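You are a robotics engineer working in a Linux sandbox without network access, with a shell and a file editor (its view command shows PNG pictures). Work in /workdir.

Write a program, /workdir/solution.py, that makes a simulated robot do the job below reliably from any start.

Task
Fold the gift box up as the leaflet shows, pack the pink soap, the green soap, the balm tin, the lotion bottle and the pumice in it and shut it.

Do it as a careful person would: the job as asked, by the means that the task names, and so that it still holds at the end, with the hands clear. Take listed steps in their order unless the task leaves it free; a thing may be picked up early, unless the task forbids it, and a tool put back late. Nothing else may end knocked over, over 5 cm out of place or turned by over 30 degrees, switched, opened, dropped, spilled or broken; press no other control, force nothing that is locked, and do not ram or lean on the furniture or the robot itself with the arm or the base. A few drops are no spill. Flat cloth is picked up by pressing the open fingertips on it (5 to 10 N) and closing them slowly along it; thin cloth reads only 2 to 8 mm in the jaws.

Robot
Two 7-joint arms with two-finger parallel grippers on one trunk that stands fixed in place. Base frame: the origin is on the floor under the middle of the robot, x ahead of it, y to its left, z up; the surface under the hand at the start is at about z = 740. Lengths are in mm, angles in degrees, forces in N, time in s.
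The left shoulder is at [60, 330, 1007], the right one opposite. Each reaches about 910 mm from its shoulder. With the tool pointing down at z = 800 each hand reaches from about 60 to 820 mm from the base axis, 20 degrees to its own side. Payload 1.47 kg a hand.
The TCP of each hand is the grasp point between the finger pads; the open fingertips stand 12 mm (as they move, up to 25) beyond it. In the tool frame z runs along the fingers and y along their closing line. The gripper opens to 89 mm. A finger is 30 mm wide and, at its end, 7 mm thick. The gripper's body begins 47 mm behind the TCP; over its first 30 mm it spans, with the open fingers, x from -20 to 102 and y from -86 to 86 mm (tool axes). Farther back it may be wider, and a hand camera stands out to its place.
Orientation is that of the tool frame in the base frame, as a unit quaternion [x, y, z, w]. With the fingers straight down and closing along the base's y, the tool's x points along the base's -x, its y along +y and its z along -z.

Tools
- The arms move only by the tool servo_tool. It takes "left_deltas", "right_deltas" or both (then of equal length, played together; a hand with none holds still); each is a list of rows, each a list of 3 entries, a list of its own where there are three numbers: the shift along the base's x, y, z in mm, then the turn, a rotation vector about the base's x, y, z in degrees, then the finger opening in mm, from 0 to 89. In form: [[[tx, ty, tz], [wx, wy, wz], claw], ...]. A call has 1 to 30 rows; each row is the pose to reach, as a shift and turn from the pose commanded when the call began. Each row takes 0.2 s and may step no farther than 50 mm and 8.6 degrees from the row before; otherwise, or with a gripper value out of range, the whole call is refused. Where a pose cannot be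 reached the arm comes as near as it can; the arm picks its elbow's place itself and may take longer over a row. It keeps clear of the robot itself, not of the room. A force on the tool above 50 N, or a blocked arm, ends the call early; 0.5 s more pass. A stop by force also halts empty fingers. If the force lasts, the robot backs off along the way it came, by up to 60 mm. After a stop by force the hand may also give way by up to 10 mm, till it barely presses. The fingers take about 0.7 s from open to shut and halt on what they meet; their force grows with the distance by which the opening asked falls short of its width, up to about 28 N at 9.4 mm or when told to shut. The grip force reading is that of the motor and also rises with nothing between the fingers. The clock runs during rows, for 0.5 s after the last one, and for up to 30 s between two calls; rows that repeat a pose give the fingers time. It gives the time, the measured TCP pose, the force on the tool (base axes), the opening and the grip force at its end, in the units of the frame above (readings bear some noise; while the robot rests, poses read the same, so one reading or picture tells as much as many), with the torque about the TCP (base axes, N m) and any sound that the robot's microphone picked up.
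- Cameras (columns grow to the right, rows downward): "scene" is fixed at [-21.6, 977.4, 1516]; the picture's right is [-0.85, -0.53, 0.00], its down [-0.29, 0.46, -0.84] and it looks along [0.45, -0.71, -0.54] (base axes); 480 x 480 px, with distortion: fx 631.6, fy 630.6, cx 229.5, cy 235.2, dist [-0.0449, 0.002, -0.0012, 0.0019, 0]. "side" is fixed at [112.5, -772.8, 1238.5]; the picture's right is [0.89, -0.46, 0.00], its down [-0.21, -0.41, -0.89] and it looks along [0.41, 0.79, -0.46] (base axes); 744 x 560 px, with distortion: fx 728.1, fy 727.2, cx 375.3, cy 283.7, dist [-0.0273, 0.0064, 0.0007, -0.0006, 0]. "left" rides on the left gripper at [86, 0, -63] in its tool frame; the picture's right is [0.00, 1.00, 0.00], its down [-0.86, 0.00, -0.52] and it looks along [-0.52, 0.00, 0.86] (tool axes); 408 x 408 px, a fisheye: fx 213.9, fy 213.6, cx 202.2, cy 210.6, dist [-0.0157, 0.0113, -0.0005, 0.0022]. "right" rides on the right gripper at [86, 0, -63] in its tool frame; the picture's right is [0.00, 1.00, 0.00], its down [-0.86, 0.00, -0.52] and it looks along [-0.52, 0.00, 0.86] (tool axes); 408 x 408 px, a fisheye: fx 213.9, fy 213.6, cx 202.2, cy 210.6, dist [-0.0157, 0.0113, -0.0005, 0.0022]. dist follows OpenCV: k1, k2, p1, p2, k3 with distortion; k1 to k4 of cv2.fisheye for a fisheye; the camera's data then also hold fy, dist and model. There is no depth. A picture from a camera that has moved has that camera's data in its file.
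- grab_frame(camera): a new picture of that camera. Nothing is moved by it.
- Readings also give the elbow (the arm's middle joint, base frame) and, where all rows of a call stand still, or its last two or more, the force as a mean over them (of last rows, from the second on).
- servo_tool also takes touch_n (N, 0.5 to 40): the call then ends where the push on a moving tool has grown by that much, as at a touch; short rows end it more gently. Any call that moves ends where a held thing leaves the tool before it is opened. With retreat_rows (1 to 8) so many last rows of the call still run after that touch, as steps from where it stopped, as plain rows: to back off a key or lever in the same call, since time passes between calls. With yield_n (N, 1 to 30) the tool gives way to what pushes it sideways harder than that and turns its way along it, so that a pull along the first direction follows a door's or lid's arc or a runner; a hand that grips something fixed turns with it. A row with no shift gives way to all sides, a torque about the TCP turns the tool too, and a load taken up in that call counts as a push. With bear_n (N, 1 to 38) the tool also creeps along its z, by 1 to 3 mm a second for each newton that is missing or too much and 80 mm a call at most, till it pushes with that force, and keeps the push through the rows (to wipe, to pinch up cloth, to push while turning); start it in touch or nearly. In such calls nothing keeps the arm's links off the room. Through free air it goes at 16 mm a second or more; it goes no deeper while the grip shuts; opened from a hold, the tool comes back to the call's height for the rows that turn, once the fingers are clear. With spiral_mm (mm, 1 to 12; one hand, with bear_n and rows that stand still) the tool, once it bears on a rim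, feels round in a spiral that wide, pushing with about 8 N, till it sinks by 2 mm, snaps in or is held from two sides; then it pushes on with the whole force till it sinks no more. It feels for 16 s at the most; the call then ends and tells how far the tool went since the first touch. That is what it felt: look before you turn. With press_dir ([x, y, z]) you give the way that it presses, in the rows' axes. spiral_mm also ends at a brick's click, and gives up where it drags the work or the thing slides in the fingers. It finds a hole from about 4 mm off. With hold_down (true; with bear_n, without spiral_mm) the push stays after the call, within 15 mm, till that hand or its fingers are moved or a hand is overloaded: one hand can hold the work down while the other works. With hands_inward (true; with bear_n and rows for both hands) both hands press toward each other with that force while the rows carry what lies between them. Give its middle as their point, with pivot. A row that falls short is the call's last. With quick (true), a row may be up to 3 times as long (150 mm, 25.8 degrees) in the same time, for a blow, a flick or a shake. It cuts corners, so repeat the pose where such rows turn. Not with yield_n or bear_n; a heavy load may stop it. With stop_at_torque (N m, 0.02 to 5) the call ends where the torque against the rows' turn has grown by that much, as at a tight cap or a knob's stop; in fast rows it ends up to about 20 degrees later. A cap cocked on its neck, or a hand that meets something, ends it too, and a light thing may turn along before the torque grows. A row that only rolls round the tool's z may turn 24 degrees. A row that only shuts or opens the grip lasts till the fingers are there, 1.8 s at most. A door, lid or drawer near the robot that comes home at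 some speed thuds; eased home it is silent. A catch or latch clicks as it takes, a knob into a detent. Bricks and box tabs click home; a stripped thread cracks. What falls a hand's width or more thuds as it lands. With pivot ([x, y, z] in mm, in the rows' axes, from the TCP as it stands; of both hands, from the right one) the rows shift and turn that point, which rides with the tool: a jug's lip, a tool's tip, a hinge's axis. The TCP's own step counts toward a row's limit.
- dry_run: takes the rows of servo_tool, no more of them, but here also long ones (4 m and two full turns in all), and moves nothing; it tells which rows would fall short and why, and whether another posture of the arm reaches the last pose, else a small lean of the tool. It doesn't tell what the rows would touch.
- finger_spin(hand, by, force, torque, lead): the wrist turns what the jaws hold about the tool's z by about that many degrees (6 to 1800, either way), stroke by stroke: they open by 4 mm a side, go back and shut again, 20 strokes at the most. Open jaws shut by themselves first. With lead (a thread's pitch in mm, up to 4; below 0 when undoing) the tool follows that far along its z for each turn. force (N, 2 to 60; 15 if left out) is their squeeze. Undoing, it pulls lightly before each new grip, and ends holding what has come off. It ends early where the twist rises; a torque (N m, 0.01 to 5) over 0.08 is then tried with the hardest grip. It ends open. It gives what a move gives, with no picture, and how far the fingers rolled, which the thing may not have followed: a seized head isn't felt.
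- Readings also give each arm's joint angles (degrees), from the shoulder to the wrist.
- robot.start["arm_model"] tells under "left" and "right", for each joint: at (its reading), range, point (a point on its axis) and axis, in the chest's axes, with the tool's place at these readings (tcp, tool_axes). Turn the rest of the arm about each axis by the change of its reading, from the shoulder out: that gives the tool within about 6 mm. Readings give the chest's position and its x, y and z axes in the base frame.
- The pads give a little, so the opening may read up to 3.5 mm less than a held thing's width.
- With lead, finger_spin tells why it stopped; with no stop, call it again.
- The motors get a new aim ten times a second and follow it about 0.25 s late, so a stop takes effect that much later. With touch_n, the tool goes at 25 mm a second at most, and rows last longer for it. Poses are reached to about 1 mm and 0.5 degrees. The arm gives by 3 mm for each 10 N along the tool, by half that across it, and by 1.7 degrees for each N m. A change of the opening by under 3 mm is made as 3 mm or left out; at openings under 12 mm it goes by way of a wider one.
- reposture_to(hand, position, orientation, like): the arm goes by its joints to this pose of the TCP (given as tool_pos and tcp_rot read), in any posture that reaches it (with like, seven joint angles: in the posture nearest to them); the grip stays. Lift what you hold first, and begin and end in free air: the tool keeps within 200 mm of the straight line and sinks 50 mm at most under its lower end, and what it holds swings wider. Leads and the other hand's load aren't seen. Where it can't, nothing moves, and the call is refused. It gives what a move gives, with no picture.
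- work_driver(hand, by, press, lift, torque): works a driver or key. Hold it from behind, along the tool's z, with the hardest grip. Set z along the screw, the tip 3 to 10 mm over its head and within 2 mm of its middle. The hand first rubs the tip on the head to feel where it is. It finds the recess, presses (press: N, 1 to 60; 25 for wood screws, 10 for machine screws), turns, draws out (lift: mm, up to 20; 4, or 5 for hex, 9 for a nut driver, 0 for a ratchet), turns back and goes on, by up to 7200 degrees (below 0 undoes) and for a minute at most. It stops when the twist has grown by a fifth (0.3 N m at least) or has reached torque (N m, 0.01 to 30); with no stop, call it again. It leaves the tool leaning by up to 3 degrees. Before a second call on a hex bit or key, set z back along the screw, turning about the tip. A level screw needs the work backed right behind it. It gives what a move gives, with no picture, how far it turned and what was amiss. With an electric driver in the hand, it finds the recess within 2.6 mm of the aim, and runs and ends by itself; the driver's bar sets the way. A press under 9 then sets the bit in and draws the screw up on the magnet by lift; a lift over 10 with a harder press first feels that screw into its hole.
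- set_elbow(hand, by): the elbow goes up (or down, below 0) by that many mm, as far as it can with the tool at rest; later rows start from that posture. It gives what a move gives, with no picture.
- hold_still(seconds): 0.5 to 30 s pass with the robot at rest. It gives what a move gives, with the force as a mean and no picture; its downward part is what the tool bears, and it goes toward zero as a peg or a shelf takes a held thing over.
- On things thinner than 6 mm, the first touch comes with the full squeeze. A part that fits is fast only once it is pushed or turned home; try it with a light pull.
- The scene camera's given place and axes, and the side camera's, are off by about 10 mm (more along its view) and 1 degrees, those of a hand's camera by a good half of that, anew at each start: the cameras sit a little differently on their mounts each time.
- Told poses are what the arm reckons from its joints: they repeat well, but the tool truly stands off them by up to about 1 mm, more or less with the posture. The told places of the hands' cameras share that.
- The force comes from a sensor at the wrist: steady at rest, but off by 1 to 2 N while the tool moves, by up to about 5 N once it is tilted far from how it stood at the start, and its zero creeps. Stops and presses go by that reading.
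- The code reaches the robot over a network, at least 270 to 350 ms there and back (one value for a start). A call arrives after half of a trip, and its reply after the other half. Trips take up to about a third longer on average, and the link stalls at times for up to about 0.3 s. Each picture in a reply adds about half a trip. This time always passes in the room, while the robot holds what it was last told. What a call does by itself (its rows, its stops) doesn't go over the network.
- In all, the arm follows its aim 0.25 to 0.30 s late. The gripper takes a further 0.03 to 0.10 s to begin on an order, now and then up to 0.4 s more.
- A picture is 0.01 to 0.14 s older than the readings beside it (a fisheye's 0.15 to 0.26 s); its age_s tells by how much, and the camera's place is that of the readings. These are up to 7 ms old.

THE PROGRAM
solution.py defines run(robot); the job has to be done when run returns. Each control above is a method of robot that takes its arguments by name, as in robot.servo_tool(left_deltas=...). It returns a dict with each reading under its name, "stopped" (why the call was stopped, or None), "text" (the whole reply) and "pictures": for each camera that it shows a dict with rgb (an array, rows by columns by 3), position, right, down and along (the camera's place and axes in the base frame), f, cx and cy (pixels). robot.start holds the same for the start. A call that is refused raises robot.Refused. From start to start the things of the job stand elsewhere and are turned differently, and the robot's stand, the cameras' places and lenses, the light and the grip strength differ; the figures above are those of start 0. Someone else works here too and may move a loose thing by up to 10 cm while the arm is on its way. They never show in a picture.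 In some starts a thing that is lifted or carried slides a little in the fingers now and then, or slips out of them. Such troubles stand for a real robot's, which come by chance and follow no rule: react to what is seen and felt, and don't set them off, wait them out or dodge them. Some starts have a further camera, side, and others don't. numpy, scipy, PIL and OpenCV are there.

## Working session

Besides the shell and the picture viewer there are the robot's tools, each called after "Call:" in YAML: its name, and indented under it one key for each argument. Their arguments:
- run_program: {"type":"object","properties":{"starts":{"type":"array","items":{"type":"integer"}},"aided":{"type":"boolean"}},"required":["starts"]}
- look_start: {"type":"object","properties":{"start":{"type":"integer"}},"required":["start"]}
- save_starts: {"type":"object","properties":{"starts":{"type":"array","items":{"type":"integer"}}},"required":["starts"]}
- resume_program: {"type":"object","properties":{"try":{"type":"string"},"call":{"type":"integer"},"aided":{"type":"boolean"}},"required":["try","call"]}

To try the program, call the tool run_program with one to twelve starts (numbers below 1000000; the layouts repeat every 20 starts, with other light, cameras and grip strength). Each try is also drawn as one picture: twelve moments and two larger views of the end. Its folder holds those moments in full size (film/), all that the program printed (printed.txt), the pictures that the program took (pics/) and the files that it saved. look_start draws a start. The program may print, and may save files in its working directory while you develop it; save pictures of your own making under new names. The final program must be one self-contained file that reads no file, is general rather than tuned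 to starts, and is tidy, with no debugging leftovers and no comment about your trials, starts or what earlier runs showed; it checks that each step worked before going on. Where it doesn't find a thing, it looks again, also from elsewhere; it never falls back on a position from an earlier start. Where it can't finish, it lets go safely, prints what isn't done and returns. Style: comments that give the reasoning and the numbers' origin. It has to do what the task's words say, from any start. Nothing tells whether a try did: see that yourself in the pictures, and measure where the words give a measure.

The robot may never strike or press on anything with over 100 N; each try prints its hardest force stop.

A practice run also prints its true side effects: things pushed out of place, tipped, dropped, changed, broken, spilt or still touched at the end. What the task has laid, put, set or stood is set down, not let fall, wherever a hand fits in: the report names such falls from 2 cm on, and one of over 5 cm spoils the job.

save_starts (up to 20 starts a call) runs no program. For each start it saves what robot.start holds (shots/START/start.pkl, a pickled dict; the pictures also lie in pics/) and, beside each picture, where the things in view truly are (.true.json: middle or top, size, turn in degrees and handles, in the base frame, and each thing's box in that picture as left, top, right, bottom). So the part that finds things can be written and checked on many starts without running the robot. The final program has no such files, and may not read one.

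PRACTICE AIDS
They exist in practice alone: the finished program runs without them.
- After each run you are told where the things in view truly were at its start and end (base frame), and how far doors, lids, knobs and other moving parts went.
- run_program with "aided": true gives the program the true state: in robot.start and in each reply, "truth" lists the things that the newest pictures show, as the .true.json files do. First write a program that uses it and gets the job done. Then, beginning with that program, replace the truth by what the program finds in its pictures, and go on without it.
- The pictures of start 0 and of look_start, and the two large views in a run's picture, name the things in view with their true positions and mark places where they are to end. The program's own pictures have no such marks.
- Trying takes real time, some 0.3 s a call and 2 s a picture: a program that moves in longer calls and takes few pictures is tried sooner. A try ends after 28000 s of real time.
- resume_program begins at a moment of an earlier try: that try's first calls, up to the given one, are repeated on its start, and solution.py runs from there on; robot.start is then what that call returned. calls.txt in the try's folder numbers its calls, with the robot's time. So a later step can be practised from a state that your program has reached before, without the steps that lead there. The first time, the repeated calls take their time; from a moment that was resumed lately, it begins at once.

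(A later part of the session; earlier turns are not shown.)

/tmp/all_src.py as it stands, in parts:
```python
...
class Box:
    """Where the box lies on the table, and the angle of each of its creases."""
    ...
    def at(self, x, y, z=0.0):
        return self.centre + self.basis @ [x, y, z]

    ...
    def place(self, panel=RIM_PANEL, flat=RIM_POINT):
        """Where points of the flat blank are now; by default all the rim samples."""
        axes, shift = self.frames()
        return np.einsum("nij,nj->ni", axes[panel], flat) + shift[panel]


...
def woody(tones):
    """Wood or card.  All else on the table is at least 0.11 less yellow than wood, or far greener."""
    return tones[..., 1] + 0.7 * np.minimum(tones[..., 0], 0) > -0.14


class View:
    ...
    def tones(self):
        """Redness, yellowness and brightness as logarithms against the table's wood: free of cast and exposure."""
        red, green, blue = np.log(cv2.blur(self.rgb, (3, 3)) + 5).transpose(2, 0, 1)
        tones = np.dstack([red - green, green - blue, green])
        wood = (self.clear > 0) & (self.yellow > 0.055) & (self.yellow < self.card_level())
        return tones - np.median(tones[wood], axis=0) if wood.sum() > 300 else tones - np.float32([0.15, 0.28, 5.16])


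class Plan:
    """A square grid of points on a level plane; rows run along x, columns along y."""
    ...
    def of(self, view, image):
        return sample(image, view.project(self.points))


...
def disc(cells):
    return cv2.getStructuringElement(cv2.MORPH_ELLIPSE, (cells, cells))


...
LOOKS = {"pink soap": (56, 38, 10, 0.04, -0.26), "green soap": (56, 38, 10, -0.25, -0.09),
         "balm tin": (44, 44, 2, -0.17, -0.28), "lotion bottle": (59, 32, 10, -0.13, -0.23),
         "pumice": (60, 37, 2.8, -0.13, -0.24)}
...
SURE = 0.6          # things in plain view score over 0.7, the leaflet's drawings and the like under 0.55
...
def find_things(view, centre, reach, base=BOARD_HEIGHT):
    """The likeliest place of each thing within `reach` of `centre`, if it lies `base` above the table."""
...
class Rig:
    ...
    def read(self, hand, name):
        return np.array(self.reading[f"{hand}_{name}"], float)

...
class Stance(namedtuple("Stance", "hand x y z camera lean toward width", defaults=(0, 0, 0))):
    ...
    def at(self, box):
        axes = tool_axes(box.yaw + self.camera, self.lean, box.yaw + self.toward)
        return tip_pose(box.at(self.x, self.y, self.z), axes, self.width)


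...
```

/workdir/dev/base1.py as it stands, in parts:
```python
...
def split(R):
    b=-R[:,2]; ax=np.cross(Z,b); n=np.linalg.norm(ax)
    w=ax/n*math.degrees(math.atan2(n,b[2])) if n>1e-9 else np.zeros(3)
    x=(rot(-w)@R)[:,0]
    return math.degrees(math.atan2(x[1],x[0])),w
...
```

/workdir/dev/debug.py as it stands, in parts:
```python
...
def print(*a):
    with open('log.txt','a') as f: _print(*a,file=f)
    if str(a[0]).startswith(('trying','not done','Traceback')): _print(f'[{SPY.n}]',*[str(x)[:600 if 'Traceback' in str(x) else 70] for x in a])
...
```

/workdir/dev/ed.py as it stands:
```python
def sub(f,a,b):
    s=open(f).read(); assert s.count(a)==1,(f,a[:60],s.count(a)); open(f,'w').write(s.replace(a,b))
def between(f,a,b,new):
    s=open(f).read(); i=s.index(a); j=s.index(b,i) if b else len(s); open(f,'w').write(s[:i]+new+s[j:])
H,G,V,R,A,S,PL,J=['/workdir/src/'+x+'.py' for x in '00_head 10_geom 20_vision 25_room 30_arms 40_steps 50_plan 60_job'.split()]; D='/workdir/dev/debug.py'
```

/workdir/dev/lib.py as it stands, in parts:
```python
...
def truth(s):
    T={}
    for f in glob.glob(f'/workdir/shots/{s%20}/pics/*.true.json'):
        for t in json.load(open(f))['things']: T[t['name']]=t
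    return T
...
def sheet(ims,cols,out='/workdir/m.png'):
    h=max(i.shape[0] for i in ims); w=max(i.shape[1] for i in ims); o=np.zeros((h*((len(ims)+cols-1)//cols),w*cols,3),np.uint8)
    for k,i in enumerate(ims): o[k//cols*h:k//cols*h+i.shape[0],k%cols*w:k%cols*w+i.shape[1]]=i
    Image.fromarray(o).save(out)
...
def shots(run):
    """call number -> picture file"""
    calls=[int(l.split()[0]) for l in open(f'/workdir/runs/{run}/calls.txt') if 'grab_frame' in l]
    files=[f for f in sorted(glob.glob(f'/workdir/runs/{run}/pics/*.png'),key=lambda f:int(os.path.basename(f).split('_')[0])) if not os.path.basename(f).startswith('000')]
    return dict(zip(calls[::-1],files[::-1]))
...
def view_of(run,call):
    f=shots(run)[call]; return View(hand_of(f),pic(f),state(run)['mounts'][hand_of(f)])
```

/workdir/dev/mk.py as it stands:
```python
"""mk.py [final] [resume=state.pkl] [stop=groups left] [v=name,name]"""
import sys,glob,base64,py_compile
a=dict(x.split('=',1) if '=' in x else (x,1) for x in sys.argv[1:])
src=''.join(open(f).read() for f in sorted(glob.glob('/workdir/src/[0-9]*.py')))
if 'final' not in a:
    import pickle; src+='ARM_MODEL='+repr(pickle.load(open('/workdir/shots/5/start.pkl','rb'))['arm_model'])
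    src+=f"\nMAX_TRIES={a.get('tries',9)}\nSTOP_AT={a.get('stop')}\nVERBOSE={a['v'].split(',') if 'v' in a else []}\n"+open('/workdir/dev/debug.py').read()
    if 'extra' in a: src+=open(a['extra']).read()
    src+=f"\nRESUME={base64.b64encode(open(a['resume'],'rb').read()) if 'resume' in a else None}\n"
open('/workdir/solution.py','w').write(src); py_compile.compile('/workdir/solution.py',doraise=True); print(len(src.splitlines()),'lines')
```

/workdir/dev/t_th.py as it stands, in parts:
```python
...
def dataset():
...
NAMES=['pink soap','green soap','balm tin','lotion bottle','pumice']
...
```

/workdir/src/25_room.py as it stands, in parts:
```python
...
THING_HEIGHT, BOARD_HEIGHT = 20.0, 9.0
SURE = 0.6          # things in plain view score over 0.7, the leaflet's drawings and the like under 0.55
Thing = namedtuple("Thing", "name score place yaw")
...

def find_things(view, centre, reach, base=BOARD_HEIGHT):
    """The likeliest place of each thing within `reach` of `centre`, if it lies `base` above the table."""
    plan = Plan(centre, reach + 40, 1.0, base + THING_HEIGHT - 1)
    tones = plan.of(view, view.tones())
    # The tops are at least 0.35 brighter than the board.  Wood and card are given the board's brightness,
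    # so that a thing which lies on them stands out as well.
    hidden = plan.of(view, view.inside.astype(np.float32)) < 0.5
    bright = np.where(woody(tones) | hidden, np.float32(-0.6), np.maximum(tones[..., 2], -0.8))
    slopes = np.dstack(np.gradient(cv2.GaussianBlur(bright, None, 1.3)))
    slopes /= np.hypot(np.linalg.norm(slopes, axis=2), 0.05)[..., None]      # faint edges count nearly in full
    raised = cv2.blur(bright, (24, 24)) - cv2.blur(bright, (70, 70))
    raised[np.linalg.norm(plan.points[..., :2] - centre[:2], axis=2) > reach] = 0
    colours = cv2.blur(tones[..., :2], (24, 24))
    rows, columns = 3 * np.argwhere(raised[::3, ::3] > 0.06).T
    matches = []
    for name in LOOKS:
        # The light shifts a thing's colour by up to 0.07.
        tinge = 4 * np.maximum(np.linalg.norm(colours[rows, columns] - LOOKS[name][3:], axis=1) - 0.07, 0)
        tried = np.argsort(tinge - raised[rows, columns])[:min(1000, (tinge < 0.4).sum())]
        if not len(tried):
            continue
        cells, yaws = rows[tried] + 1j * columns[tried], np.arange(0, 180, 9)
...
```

View /workdir/m.png

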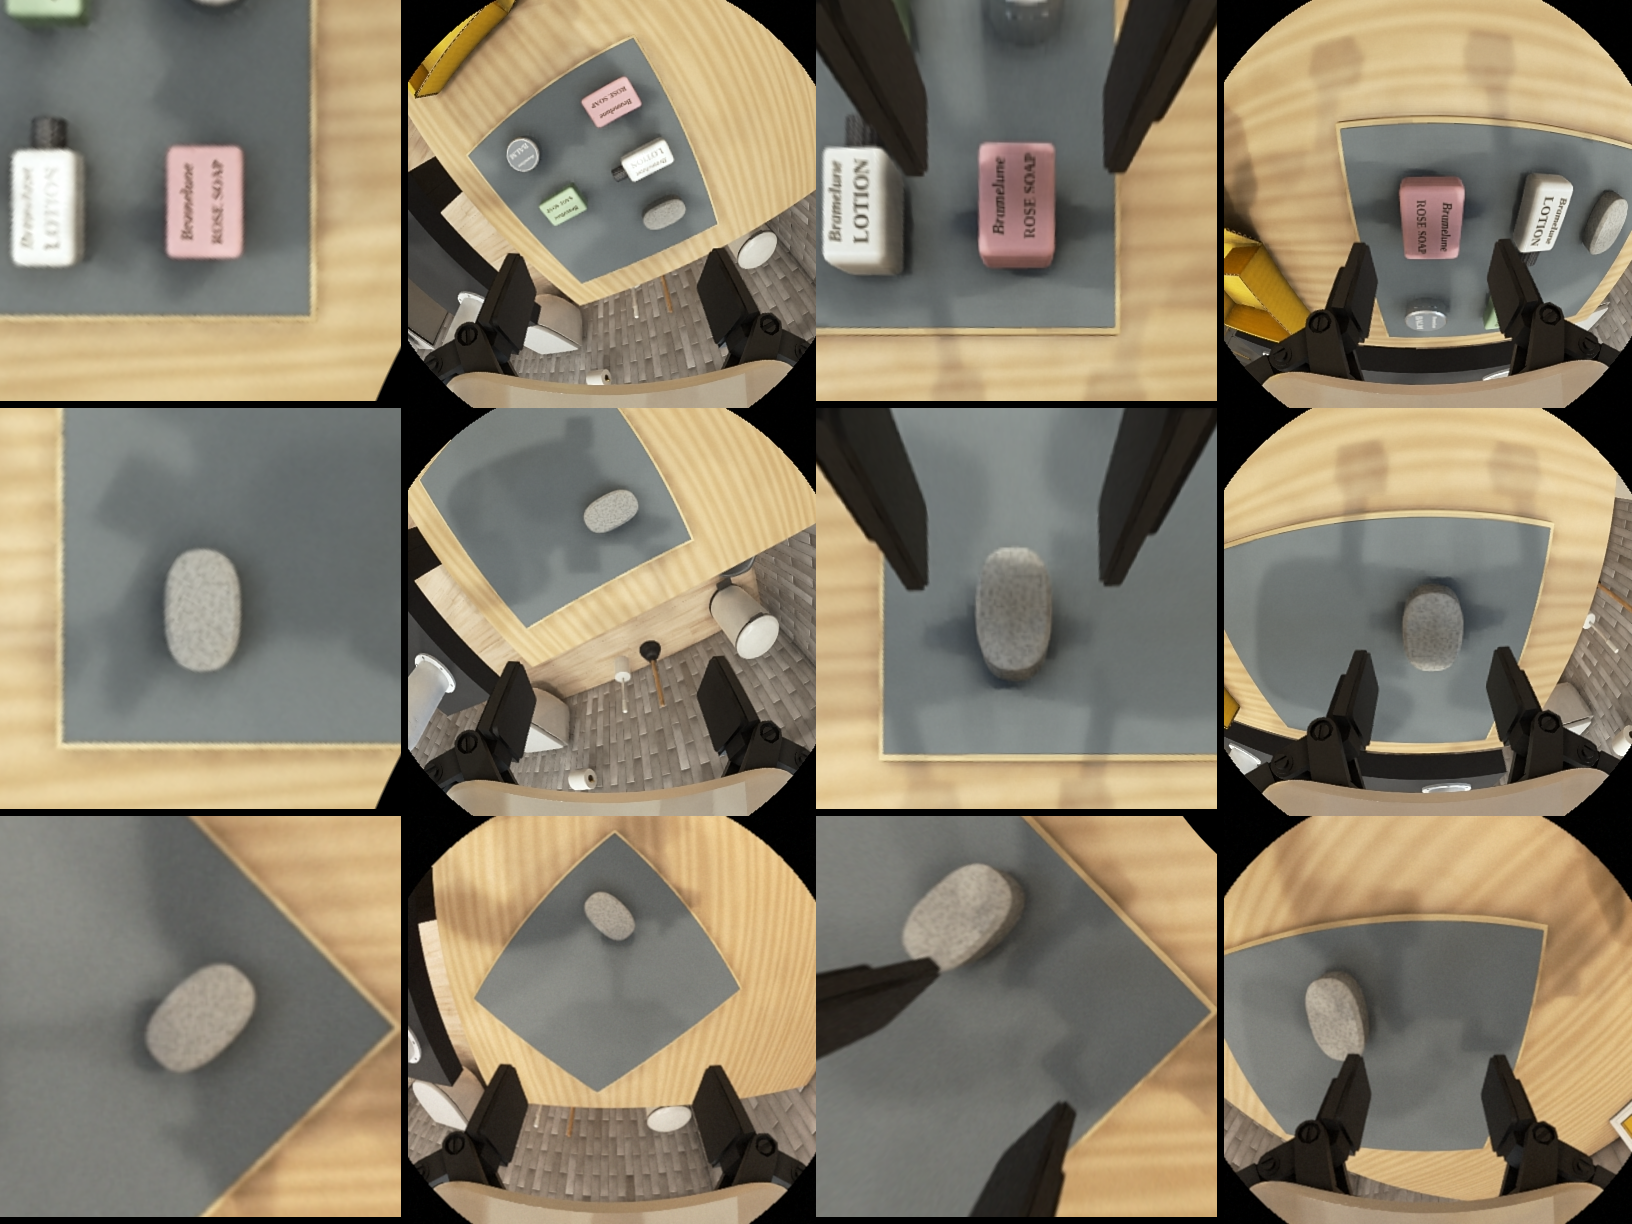

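```bash
cd /workdir; cat > /tmp/e.py <<'EOF'
exec(open('/workdir/dev/ed.py').read())
sub(R,'''    # The tops are at least 0.35 brighter than the board.  Wood and card are given the board's brightness,
    # so that a thing which lies on them stands out as well.
    hidden = plan.of(view, view.inside.astype(np.float32)) < 0.5
    bright = np.where(woody(tones) | hidden, np.float32(-0.6), np.maximum(tones[..., 2], -0.8))
''','''    # The tops are brighter than the bluish board, and warmer, which still shows in the hand's shadow.  Wood and
    # card are given the board's value, so that a thing which lies on them stands out as well.
    hidden = plan.of(view, view.inside.astype(np.float32)) < 0.5
    bright = np.maximum(tones[..., 2], -0.8) + KK * np.clip(tones[..., 0] + tones[..., 1] + 0.44, 0, CL)
    bright[woody(tones) | hidden] = -0.6
''')
sub(R,'''    raised[np.linalg.norm(plan.points[..., :2] - centre[:2], axis=2) > reach] = 0
''','')
sub(R,'''np.argwhere(raised[::3, ::3] > 0.06).T''','''np.argwhere(np.linalg.norm(plan.points[::3, ::3, :2] - centre[:2], axis=2) < reach).T''')
sub(R,'def find_things(','KK,CL=2,0.3\ndef find_things(')
EOF
python3 /tmp/e.py
cat > dev/t_th3.py <<'EOF'
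__name__='x'
exec(open('/workdir/dev/t_th.py').read())
D=dataset(); SURE=0.15
# more from run 049
for s in (4,6,7):
    run=f'049_start{s}'; T=truth(s); now={k:(np.array(T[k]['centre']),T[k]['yaw'],9) for k in NAMES}; log=open(f'/workdir/runs/{run}/log.txt').read().split('\n'); S=shots(run)
    for i,l in enumerate(log):
        m=re.match(r'\[(\d+) .*found (.*) score',l)
        if m and not (s==4 and m[2]=='pumice'):
            c=int(m[1]); 
            if sum(d[0].startswith(f'{s}@') and d[4]==m[2] for d in D if len(d)>4)>=2: continue
            D.append((f'{s}@{c}','over',view_of(run,c),dict(now),m[2]))
            if c+3 in S: D.append((f'{s}@{c+3}','close',view_of(run,c+3),dict(now),m[2]))
        m=re.match(r'\[(\d+) .*inside .* (\{.*\})',l)
        if m:
            c=int(m[1]); b=re.search(r'box \[ *([\d.]+) +([\d.]+) *\] (\S+)',log[i-1]); box=Box(*map(float,b.groups()))
            for k,(p,y) in eval(m[2]).items(): now[[n for n in NAMES if n.startswith(k)][0]]=(box.at(*p),y+box.yaw,2.6)
            if eval(m[2]) and s!=7: D.append((f'{s}@{c}','box',view_of(run,c),dict(now),''))
print(len(D))
def test():
    G={};F={}
    for tag,kind,v,T,*_ in D:
        if kind=='far': f=find_things(v,v.position,350)
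        elif kind=='over': f=find_things(v,v.position,140)
        elif kind=='close': f=find_things(v,v.position+(v.axes[:,2]*[1,1,0])*165,40)
        else: f=find_things(v,v.position,130,2.6)
        for k,t in f.items():
            e=np.linalg.norm(t.place[:2]-T[k][0][:2]); ey=(t.yaw-T[k][1]+90)%180-90 if k!='balm tin' else 0
            (G if e<12 else F).setdefault((kind,k),[]).append((t.score,e,abs(ey),tag))
    for k,l in sorted(G.items()):
        a=np.array([x[:3] for x in l]); print(*k,len(l),'score',np.sort(a[:,0])[:3],np.median(a[:,0]).round(2),'err',np.sort(a[:,1])[-2:].round(1),np.sort(a[:,2])[-1:],'false',sorted([(round(float(x[0]),2),x[3]) for x in F.get(k,[])])[-2:])
for a in sys.argv[1:]:
    exec(a); print('==',a); test()
EOF
python3 dev/t_th3.py "KK,CL=2,0.3" "KK,CL=3,0.15"
```

```text
123
== KK,CL=2,0.3
box balm tin 15 score [0.86 0.88 0.9 ] 0.92 err [1.6 1.8] [0.] false []
box green soap 21 score [0.89 0.9  0.9 ] 0.93 err [1.8 2.9] [1.] false []
box lotion bottle 9 score [0.95 0.96 0.96] 0.96 err [9.1 9.4] [2.1] false [(0.31, '6@401'), (0.44, '4@406')]
box pink soap 27 score [0.94 0.94 0.95] 0.95 err [5.4 5.4] [2.1] false []
box pumice 4 score [0.93 0.93 0.94] 0.94 err [1.6 1.6] [1.1] false []
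close balm tin 7 score [0.92 0.93 0.95] 0.95 err [2.2 2.3] [0.] false [(0.28, '6@390'), (0.31, '6@373')]
close green soap 7 score [0.92 0.92 0.95] 0.95 err [1.7 2.9] [1.] false []
close lotion bottle 11 score [0.92 0.93 0.93] 0.94 err [10.1 11.6] [1.] false [(0.46, '7@487'), (0.55, '6@443')]
close pink soap 7 score [0.77 0.86 0.92] 0.95 err [1.5 2.8] [1.] false []
close pumice 4 score [0.83 0.92 0.93] 0.92 err [1.8 2.1] [2.] false [(0.31, '7@487'), (0.4, '4@412')]
far balm tin 22 score [0.78 0.8  0.83] 0.88 err [3.8 3.9] [0.] false [(0.36, '12.0')]
far green soap 22 score [0.84 0.87 0.9 ] 0.93 err [2.6 2.7] [1.4] false [(0.3, '5.1')]
far lotion bottle 21 score [0.74 0.78 0.83] 0.91 err [11.3 11.5] [3.8] false [(0.45, '12.0')]
far pink soap 20 score [0.84 0.87 0.89] 0.93 err [2.3 3.6] [1.] false [(0.3, '12.0'), (0.34, '9.0')]
far pumice 22 score [0.79 0.83 0.84] 0.89 err [3.3 3.8] [2.8] false [(0.56, '12.0')]
over balm tin 21 score [0.93 0.93 0.93] 0.95 err [2.4 2.5] [0.] false [(0.26, '6@440'), (0.34, '7@538')]
over green soap 11 score [0.36 0.9  0.93] 0.96 err [ 2.2 12. ] [2.] false [(0.35, '1@372'), (0.36, '7@416')]
over lotion bottle 27 score [0.64 0.91 0.93] 0.96 err [10.2 10.5] [1.2] false [(0.52, '4@390'), (0.55, '7@538')]
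over pink soap 7 score [0.96 0.96 0.97] 0.97 err [1.7 2.6] [1.] false []
over pumice 22 score [0.59 0.88 0.92] 0.94 err [3.2 7.4] [9.4] false [(0.49, '2@426'), (0.83, '4@390')]
== KK,CL=3,0.15
box balm tin 15 score [0.87 0.89 0.9 ] 0.93 err [1.6 1.8] [0.] false []
box green soap 21 score [0.9  0.92 0.92] 0.94 err [1.8 2.9] [1.] false []
box lotion bottle 9 score [0.96 0.96 0.96] 0.96 err [9.1 9.4] [2.1] false [(0.31, '6@401'), (0.43, '4@406')]
box pink soap 27 score [0.94 0.94 0.95] 0.95 err [5.4 5.4] [2.1] false []
box pumice 4 score [0.95 0.95 0.95] 0.95 err [1.6 1.6] [1.1] false []
close balm tin 7 score [0.92 0.93 0.95] 0.95 err [2.2 2.3] [0.] false [(0.3, '6@390'), (0.32, '6@373')]
close green soap 7 score [0.93 0.94 0.95] 0.95 err [1.7 2.9] [1.4] false []
close lotion bottle 11 score [0.94 0.94 0.95] 0.95 err [ 9.9 11.6] [1.] false [(0.45, '2@411'), (0.54, '6@443')]
close pink soap 7 score [0.76 0.86 0.93] 0.95 err [1.  2.8] [1.] false []
close pumice 4 score [0.87 0.93 0.93] 0.93 err [1.8 2.1] [2.] false [(0.38, '6@390'), (0.39, '4@412')]
far balm tin 22 score [0.78 0.8  0.84] 0.88 err [3.8 3.9] [0.] false [(0.34, '12.0')]
far green soap 22 score [0.84 0.88 0.91] 0.94 err [3.2 3.4] [1.4] false [(0.31, '5.1')]
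far lotion bottle 21 score [0.74 0.76 0.8 ] 0.91 err [11.3 11.5] [3.8] false [(0.45, '12.0')]
far pink soap 20 score [0.89 0.89 0.9 ] 0.94 err [2.2 2.5] [1.4] false [(0.29, '12.0'), (0.35, '9.0')]
far pumice 22 score [0.81 0.84 0.86] 0.91 err [3.3 3.8] [2.8] false [(0.57, '12.0')]
over balm tin 21 score [0.92 0.92 0.94] 0.95 err [2.5 3. ] [0.] false [(0.26, '6@440'), (0.36, '7@538')]
over green soap 11 score [0.36 0.91 0.93] 0.97 err [ 2.2 12. ] [5.2] false [(0.37, '1@372'), (0.41, '7@416')]
over lotion bottle 27 score [0.64 0.89 0.92] 0.96 err [10.2 10.5] [1.2] false [(0.52, '4@390'), (0.55, '7@538')]
over pink soap 7 score [0.96 0.96 0.97] 0.97 err [2.  2.2] [1.4] false []
over pumice 22 score [0.66 0.89 0.93] 0.95 err [3.3 7.4] [11.] false [(0.51, '2@426'), (0.83, '4@390')]
```

```bash
cd /workdir; cat > /tmp/t.py <<'EOF'
exec(open('/workdir/dev/lib.py').read())
KK,CL=3,0.15; SURE=.3
ims=[]
for run,c in (('049_start4',390),('049_start6',443),('049_start7',538)):
    v=view_of(run,c); T=truth(int(run[-1]))
    print([(t.name,round(t.score,2),t.place[:2].round(),round(t.yaw)) for t in find_things(v,v.position,140).values()],{k:T[k]['centre'] for k in LOOKS},v.position)
    ims.append(Plan(v.position,200,1,27).of(v,v.rgb).astype(np.uint8))
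sheet(ims,3)
EOF
python3 /tmp/t.py
```

```text
[('balm tin', np.float64(0.95), array([ 496., -334.]), 31), ('pumice', np.float64(0.83), array([ 471., -190.]), 135), ('lotion bottle', np.float64(0.52), array([ 506., -389.]), 138)] {'pink soap': [414.0, -244.0, 759.0], 'green soap': [555.0, -274.0, 759.0], 'balm tin': [495.0, -333.0, 758.0], 'lotion bottle': [475.0, -192.0, 759.0], 'pumice': [536.0, -139.0, 759.0]} [ 500.16 -327.15 1003.32]
[('pumice', np.float64(0.93), array([ 466., -230.]), 160), ('lotion bottle', np.float64(0.54), array([ 502., -229.]), 70), ('balm tin', np.float64(0.32), array([ 343., -235.]), 48)] {'pink soap': [527.0, -84.0, 759.0], 'green soap': [387.0, -119.0, 759.0], 'balm tin': [416.0, -39.0, 758.0], 'lotion bottle': [496.0, -158.0, 759.0], 'pumice': [464.0, -231.0, 759.0]} [ 391.32 -202.42  871.69]
[('pumice', np.float64(0.96), array([ 580., -287.]), 0), ('lotion bottle', np.float64(0.55), array([ 631., -329.]), 90), ('balm tin', np.float64(0.36), array([ 560., -339.]), 7)] {'pink soap': [591.0, -130.0, 759.0], 'green soap': [470.0, -208.0, 759.0], 'balm tin': [472.0, -123.0, 758.0], 'lotion bottle': [585.0, -209.0, 759.0], 'pumice': [579.0, -289.0, 759.0]} [ 584.04 -277.71 1003.32]
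```

View /workdir/m.png

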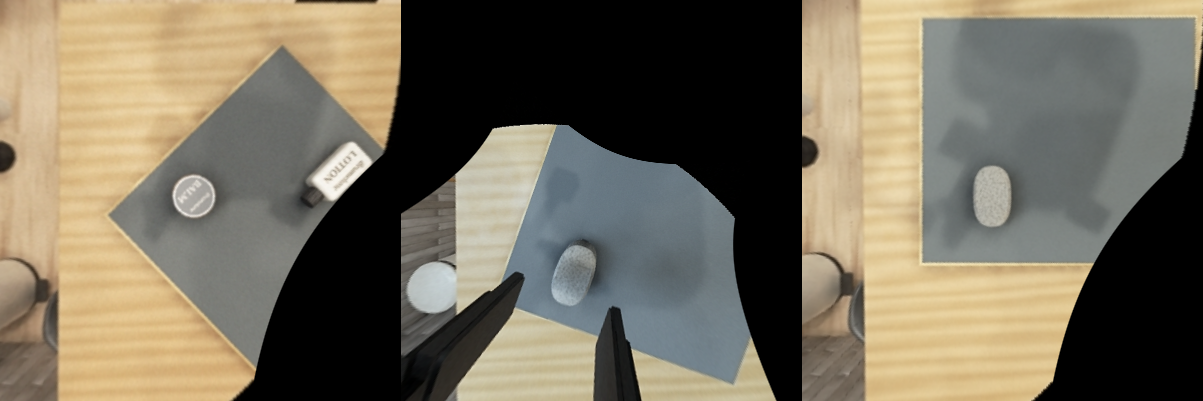

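```bash
cd /workdir; cat > /tmp/e.py <<'EOF'
exec(open('/workdir/dev/ed.py').read())
sub(R,'KK,CL=2,0.3\n','')
sub(R,'''    hidden = plan.of(view, view.inside.astype(np.float32)) < 0.5
    bright = np.maximum(tones[..., 2], -0.8) + KK * np.clip(tones[..., 0] + tones[..., 1] + 0.44, 0, CL)
    bright[woody(tones) | hidden] = -0.6
''','''    hidden = plan.of(view, view.inside.astype(np.float32)) < 0.5
    bright = np.maximum(tones[..., 2], -0.8) + 3 * np.clip(tones[..., 0] + tones[..., 1] + 0.44, 0, 0.15)
    bright[woody(tones) | hidden] = -0.6
''')
sub(R,'''count nearly in full
''','''count nearly in full
    slopes[cv2.dilate(hidden.astype(np.uint8), disc(9)) > 0] = 0
''')
sub(R,'SURE = 0.6          # things in plain view score over 0.7, the leaflet\'s drawings and the like under 0.55','SURE = 0.65         # things in plain view score over 0.73; the board\'s corners and the leaflet\'s drawings under 0.58')
EOF
python3 /tmp/e.py; python3 dev/t_th3.py "x=1"; cat dev/t_plan.py dev/t_mock.py
```

```text
123
== x=1
box balm tin 15 score [0.87 0.89 0.9 ] 0.93 err [1.6 1.8] [0.] false []
box green soap 21 score [0.9  0.92 0.92] 0.94 err [1.8 2.9] [1.] false []
box lotion bottle 9 score [0.96 0.96 0.96] 0.96 err [9.1 9.4] [2.1] false [(0.23, '4@369'), (0.31, '6@401')]
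box pink soap 27 score [0.94 0.94 0.95] 0.95 err [5.4 5.4] [2.1] false []
box pumice 4 score [0.95 0.95 0.95] 0.95 err [1.6 1.6] [1.1] false []
close balm tin 7 score [0.92 0.93 0.95] 0.95 err [2.2 2.3] [0.] false [(0.3, '6@390'), (0.32, '6@373')]
close green soap 7 score [0.93 0.94 0.95] 0.95 err [1.7 2.9] [1.4] false []
close lotion bottle 11 score [0.94 0.94 0.95] 0.95 err [ 9.9 11.6] [1.] false [(0.45, '2@411'), (0.54, '6@443')]
close pink soap 7 score [0.76 0.86 0.93] 0.95 err [1.  2.8] [1.] false []
close pumice 4 score [0.87 0.93 0.93] 0.93 err [1.8 2.1] [2.] false [(0.38, '6@390'), (0.39, '4@412')]
far balm tin 22 score [0.78 0.8  0.84] 0.88 err [3.8 3.9] [0.] false [(0.28, '12.0')]
far green soap 22 score [0.84 0.88 0.91] 0.94 err [3.2 3.4] [1.4] false [(0.31, '5.1')]
far lotion bottle 21 score [0.63 0.76 0.8 ] 0.91 err [11.3 11.5] [2.] false []
far pink soap 20 score [0.85 0.89 0.89] 0.94 err [2.2 2.5] [4.6] false [(0.29, '12.0'), (0.31, '9.0')]
far pumice 22 score [0.81 0.84 0.86] 0.91 err [3.3 3.8] [2.8] false [(0.45, '12.0')]
over balm tin 21 score [0.92 0.92 0.94] 0.95 err [2.5 3. ] [0.] false [(0.36, '7@538')]
over green soap 11 score [0.36 0.91 0.93] 0.97 err [ 2.2 12. ] [5.2] false [(0.37, '1@372'), (0.41, '7@416')]
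over lotion bottle 28 score [0.53 0.63 0.89] 0.96 err [10.2 10.5] [1.] false [(0.5, '6@440'), (0.55, '7@538')]
over pink soap 7 score [0.96 0.96 0.97] 0.97 err [2.  2.2] [1.4] false []
over pumice 22 score [0.66 0.67 0.9 ] 0.95 err [3.3 7.4] [11.] false [(0.51, '2@426')]
exec(open('/workdir/dev/lib.py').read())
import pickle
cal=pickle.load(open('/workdir/dev/cal.pkl','rb'))
try: rooms=pickle.load(open('/workdir/dev/rooms.pkl','rb'))
except Exception:
    rooms={}
    for s in range(20):
        tp=true_pose(glob.glob(f'/workdir/shots/{s}/pics/*.true.json'))
        if s in cal: V=[View(h,pic(f),cal[s][h]) for h in HANDS for f in sorted(glob.glob(f'/workdir/runs/043_start{s}/pics/*_{h}.png'))[:5]]
        else: V=[View(h,pic(f'/workdir/shots/{s}/pics/000_{h}.png'),np.zeros(7)) for h in HANDS]
        rooms[s]=(Room(V,Box(*tp)),tp)
    pickle.dump(rooms,open('/workdir/dev/rooms.pkl','wb'))
for s in map(int,sys.argv[1:]):
    room,tp=rooms[s]; box=Box(*tp); t0=time.time()
    g=max(first_sides(),key=lambda g:min(20,*spares(g,box,room))); st=g.steps[0]
    o=f"{s} edge {room.edge:.0f} {tp.round()} first {st.name} by {st.hand} y{g.holder.y} t{g.holder.toward} {min(spares(g,box,room)):.0f}"
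    box=box.folded(st.folds); G=later_groups(st.name.split()[0])
    for k in range(len(G)):
        here=spare(G[k],box,room)
        if here<0:
            for i,(least,goal) in enumerate(work_places(G[k:],box,room)[:60]):
                free,stance,way=drag_plan(box,goal,room)
                if least>here+4 and free>=0: o+=f"\n     {k}: #{i} ->({goal.centre[0]:.0f},{goal.centre[1]:.0f},{goal.yaw}) {stance.hand[0]}{np.sign(stance.x):+.0f} c{stance.camera} f{free:.0f} "; box=goal; break
            else: o+=f"\n     {k}: NO DRAG "
        o+=f" [{spare(G[k],box,room):.0f}]"
        for q in G[k].steps: box=box.folded(q.folds)
    print(o,f'{time.time()-t0:.0f}s',flush=True)
exec(open('/workdir/dev/lib.py').read())
class Mock:
    class Refused(Exception): pass
    def __init__(s,aim):
        s.p={h:Pose(*p) for h,p in aim.items()}; s.n=0; s.held=None; s.start=s.out()
    def out(s,stop=None):
        o=dict(text='',stopped=stop,time=0)
        for h,p in s.p.items():
            a=Arm(h,p); w=p.width
            if h=='right' and s.held: w=max(w,LOOKS[s.held][1])
            o.update({h+'_tool_pos':p.tcp,h+'_tcp_rot':Rotation.from_matrix(p.axes).as_quat(),h+'_width':w,h+'_contact_force':np.zeros(3),h+'_elbow':a.elbow,h+'_joint angles':[0]*6+[-SIGN[h]*a.roll]})
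        return o
    def servo_tool(s,**k):
        s.n+=1
        for h in HANDS:
            if h+'_deltas' in k:
                R=k[h+'_deltas']; prev=(np.zeros(3),np.eye(3))
                for t,w,c in R:
                    assert np.linalg.norm(t-prev[0])<=50 and np.linalg.norm(turn_vector(turn(w)@prev[1].T))<=8.6; prev=(np.array(t),turn(w))
                p=s.p[h]; s.p[h]=Pose(p.tcp+t,turn(w)@p.axes,c)
                if h=='right':
                    for n,th in W.items():
                        if np.linalg.norm(th.place[:2]-p.tcp[:2])<5 and c<LOOKS[n][1] and p.tcp[2]<790: s.held=n
                    if s.held: W[s.held]=W[s.held]._replace(place=np.array([*s.p[h].tcp[:2],768]))
                    if s.held and c>LOOKS[s.held][1]: s.held=None
        return s.out()
    def hold_still(s,**k): return s.out()
    def reposture_to(s,hand,position,orientation,like): s.p[hand]=Pose(np.array(position),Rotation.from_quat(orientation).as_matrix(),s.p[hand].width); return s.out()
for run,call in (('048_start3',383),('048_start0',385)):
    st=state(run,call); T=truth(int(run[-1])); W={k:Thing(k,1,np.array(T[k]['centre']),T[k]['yaw']) for k in LOOKS}
    find_things=lambda v,c,r,b=0:{k:t for k,t in W.items() if np.linalg.norm(t.place[:2]-c[:2])<r}
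    m=Mock(st['aim']); s=Job(m); s.box,s.locked,s.seen=Box(*st['box']),st['locked'],st['seen']
    r=s.room=s.rig.room=Room.__new__(Room); r.plan=Plan((480,100),620,3.0); r.edge,r.low,r.tall=st['room'][0],st['room'][1].astype(float),st['room'][2].astype(float)
    s.groups=later_groups(st['first'])[-2:]; s.look=lambda h:None; s.locate=lambda *a:True
    try: s.go_on()
    except Failed as e: s.give_up(e)
    print(m.n,{k:s.box.local(t.place).round().tolist() for k,t in W.items()}); s.give_up('x')
```

```bash
cd /workdir; sed -i 's/^SURE = 0.65  .*/SURE = 0.7          # things in plain view score over 0.75; the board'"'"'s corners and the leaflet'"'"'s drawings under 0.6/' src/25_room.py; grep -n "^SURE" src/25_room.py
sed -i "s/        return o$/        o['arm_model']=pickle.load(open('\/workdir\/shots\/5\/start.pkl','rb'))['arm_model']; return o/" dev/t_mock.py; python3 dev/t_mock.py; (python3 dev/t_plan.py 0 1 2 3 4 5 6 7 8 9 > /tmp/p1.txt &  python3 dev/t_plan.py 10 11 12 13 14 15 16 17 18 19 > /tmp/p2.txt; wait); cat /tmp/p1.txt /tmp/p2.txt
```

```text
68:SURE = 0.7          # things in plain view score over 0.75; the board's corners and the leaflet's drawings under 0.6
85 {'pink soap': [-55.0, -6.0, 28.0], 'green soap': [-0.0, -6.0, 28.0], 'balm tin': [-48.0, 55.0, 28.0], 'lotion bottle': [34.0, 55.0, 28.0], 'pumice': [55.0, -4.0, 28.0]}
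not done: folding, packing and shutting the box (x)
86 {'pink soap': [-55.0, -6.0, 28.0], 'green soap': [-0.0, -6.0, 28.0], 'balm tin': [-48.0, 55.0, 28.0], 'lotion bottle': [34.0, 55.0, 28.0], 'pumice': [55.0, -4.0, 28.0]}
not done: folding, packing and shutting the box (x)
0 edge 282 [453. 130. -54.] first left side by left y0 t0 25 [14]
     1: #0 ->(462,120,-75) l-1 c90 f33  [30]
     2: #0 ->(502,240,-64) l-1 c-90 f6  [10]
     3: #0 ->(402,100,-86) l-1 c90 f21  [9] [29] [16] [9] [9] 27s
1 edge 234 [415. 181. -68.] first left side by left y0 t0 34 [28]
     1: #0 ->(414,160,-86) l-1 c90 f30  [20]
     2: #0 ->(454,280,-64) l-1 c90 f10  [11]
     3: #0 ->(354,200,-86) l-1 c90 f14  [10] [31] [22] [9] [9] 32s
2 edge 231 [ 433.  160. -115.] first left side by left y0 t40 40
     0: #0 ->(471,160,-75) l-1 c90 f41  [27] [38] [24]
     3: #0 ->(391,140,-86) l-1 c90 f41  [33] [51] [22] [49] [49] 51s
3 edge 228 [479. 242. -57.] first left side by left y0 t0 29
     0: #0 ->(428,240,-86) l-1 c90 f26  [22] [26]
     2: #0 ->(448,240,-64) l-1 c90 f29  [17]
     3: #0 ->(328,240,-86) l-1 c90 f39  [15] [25] [14]
     6: #0 ->(368,220,-86) l-1 c90 f39  [23] [29] 52s
4 edge 282 [478. 228. -66.] first left side by left y0 t0 18
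     0: #0 ->(462,200,-86) l-1 c90 f21  [27] [37]
     2: #0 ->(522,80,-97) l-1 c90 f21  [18]
     3: #0 ->(402,140,-86) l-1 c90 f21  [22] [33] [20] [9] [9] 40s
5 edge 231 [371. 322. -73.] first left side by left y0 t0 44
     0: #0 ->(411,260,-86) l-1 c90 f36  [18] [23]
     2: #0 ->(471,260,-75) l-1 c90 f29  [24]
     3: #0 ->(311,260,-86) l-1 c90 f24  [6] [9] [9]
     6: #0 ->(371,220,-86) r+1 c-90 f49  [22] [29] 52s
6 edge 222 [478. 248. -87.] first left side by left y0 t0 -2
     0: #0 ->(422,240,-86) l-1 c90 f6  [26] [29]
     2: #0 ->(462,260,-75) l-1 c90 f22  [19]
     3: #0 ->(362,180,-86) l-1 c90 f22  [16] [33] [28] [29] [29] 48s
7 edge 327 [ 484.  152. -110.] first left side by left y0 t0 32
     0: #0 ->(487,140,-86) l-1 c90 f35  [33] [36]
     2: #0 ->(567,160,-86) l-1 c90 f12  [9]
     3: #0 ->(407,140,-86) l-1 c90 f12  [9] [9] [9]
     6: #0 ->(467,140,-86) l-1 c90 f115  [29] [29] 39s
8 edge 189 [421. 260. -81.] first left side by left y0 t0 44 [2] [20] [11] [2]
     4: #0 ->(349,200,-86) l-1 c90 f62  [40] [25] [49] [45] 14s
9 edge 183 [348. 236. -42.] first right side by right y0 t140 39
     0: #0 ->(423,240,-86) r+1 c90 f33  [30] [25] [17]
     3: #0 ->(343,200,-86) l-1 c90 f33  [23] [40] [30] [49] [40] 38s
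10 edge 339 [479. 269. -53.] first left side by left y0 t0 -8
     0: #0 ->(439,220,-86) l-1 c90 f6  [17] [25]
     2: #0 ->(579,180,-75) l-1 c90 f12  [9]
     3: #0 ->(439,220,-75) l-1 c90 f12  [13]
     4: #0 ->(419,260,-97) l-1 c90 f28  [-4]
     5: #0 ->(439,260,-108) l-1 c90 f1  [-2]
     6: #0 ->(459,160,-86) l-1 c90 f17  [9] [9] 42s
11 edge 225 [366. 291. -63.] first left side by left y0 t0 31
     0: #0 ->(405,260,-86) l-1 c90 f36  [15] [17]
     2: #0 ->(465,260,-75) l-1 c90 f34  [24]
     3: #0 ->(305,260,-86) r+1 c90 f34  [6] [9] [9]
     6: #0 ->(365,220,-86) r+1 c-90 f48  [25] [29] 54s
12 edge 282 [462. 222.  17.] first right side by left y0 t180 44
     0: #0 ->(442,220,-86) l+1 c90 f83  [39] [27]
     2: #0 ->(522,220,-75) l-1 c90 f35  [24]
     3: #0 ->(402,160,-86) l-1 c90 f35  [30] [13] [8] [9] [9] 52s
13 edge 186 [401. 265. -78.] first left side by left y0 t0 35 [5]
     1: #0 ->(426,240,-86) l-1 c90 f30  [27] [17]
     3: #0 ->(346,220,-86) l-1 c90 f30  [23] [37] [15] [34] [33] 32s
14 edge 243 [475. 157. -17.] first right side by left y0 t220 29
     0: #0 ->(483,140,-75) r+1 c90 f28  [27] [27] [24]
     3: #0 ->(383,140,-86) l-1 c90 f30  [39] [39] [22] [29] [29] 41s
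15 edge 177 [431. 297. -91.] first left side by left y0 t0 23
     0: #0 ->(397,280,-86) l-1 c90 f26  [11] [16]
     2: #0 ->(417,260,-75) l-1 c90 f35  [24]
     3: #0 ->(317,260,-86) l-1 c90 f29  [7] [16] [8] [11] [22] 47s
16 edge 231 [439.  58. -66.] first left side by left y35 t0 24
     0: #0 ->(471,80,-97) l-1 c90 f22  [19] [19] [18]
     3: #0 ->(371,140,-86) l-1 c90 f22  [22] [48] [22] [29] [29] 44s
17 edge 225 [427.  86. -62.] first left side by left y0 t0 13 [5] [1]
     2: #0 ->(465,140,-75) l-1 c90 f28  [24]
     3: #0 ->(385,140,-86) l-1 c90 f28  [29] [54] [22] [49] [49] 28s
18 edge 219 [435. 225. -37.] first right side by right y0 t180 27
     0: #0 ->(439,180,-64) r+1 c90 f40  [11] [12] [8] [11]
     4: #0 ->(359,180,-86) l-1 c90 f46  [20] [25] [29] [29] 36s
19 edge 231 [ 452.  239. -118.] first left side by left y0 t40 40
     0: #0 ->(471,200,-86) l-1 c90 f31  [18] [28] [17]
     3: #0 ->(371,180,-86) l-1 c90 f31  [20] [31] [21] [29] [29] 33s
```

```bash
cd /workdir; rm -rf dev/src_bak_0610; cp -r src dev/src_bak_0910; python3 dev/mk.py v=all tries=3
```

```text
1692 lines
```

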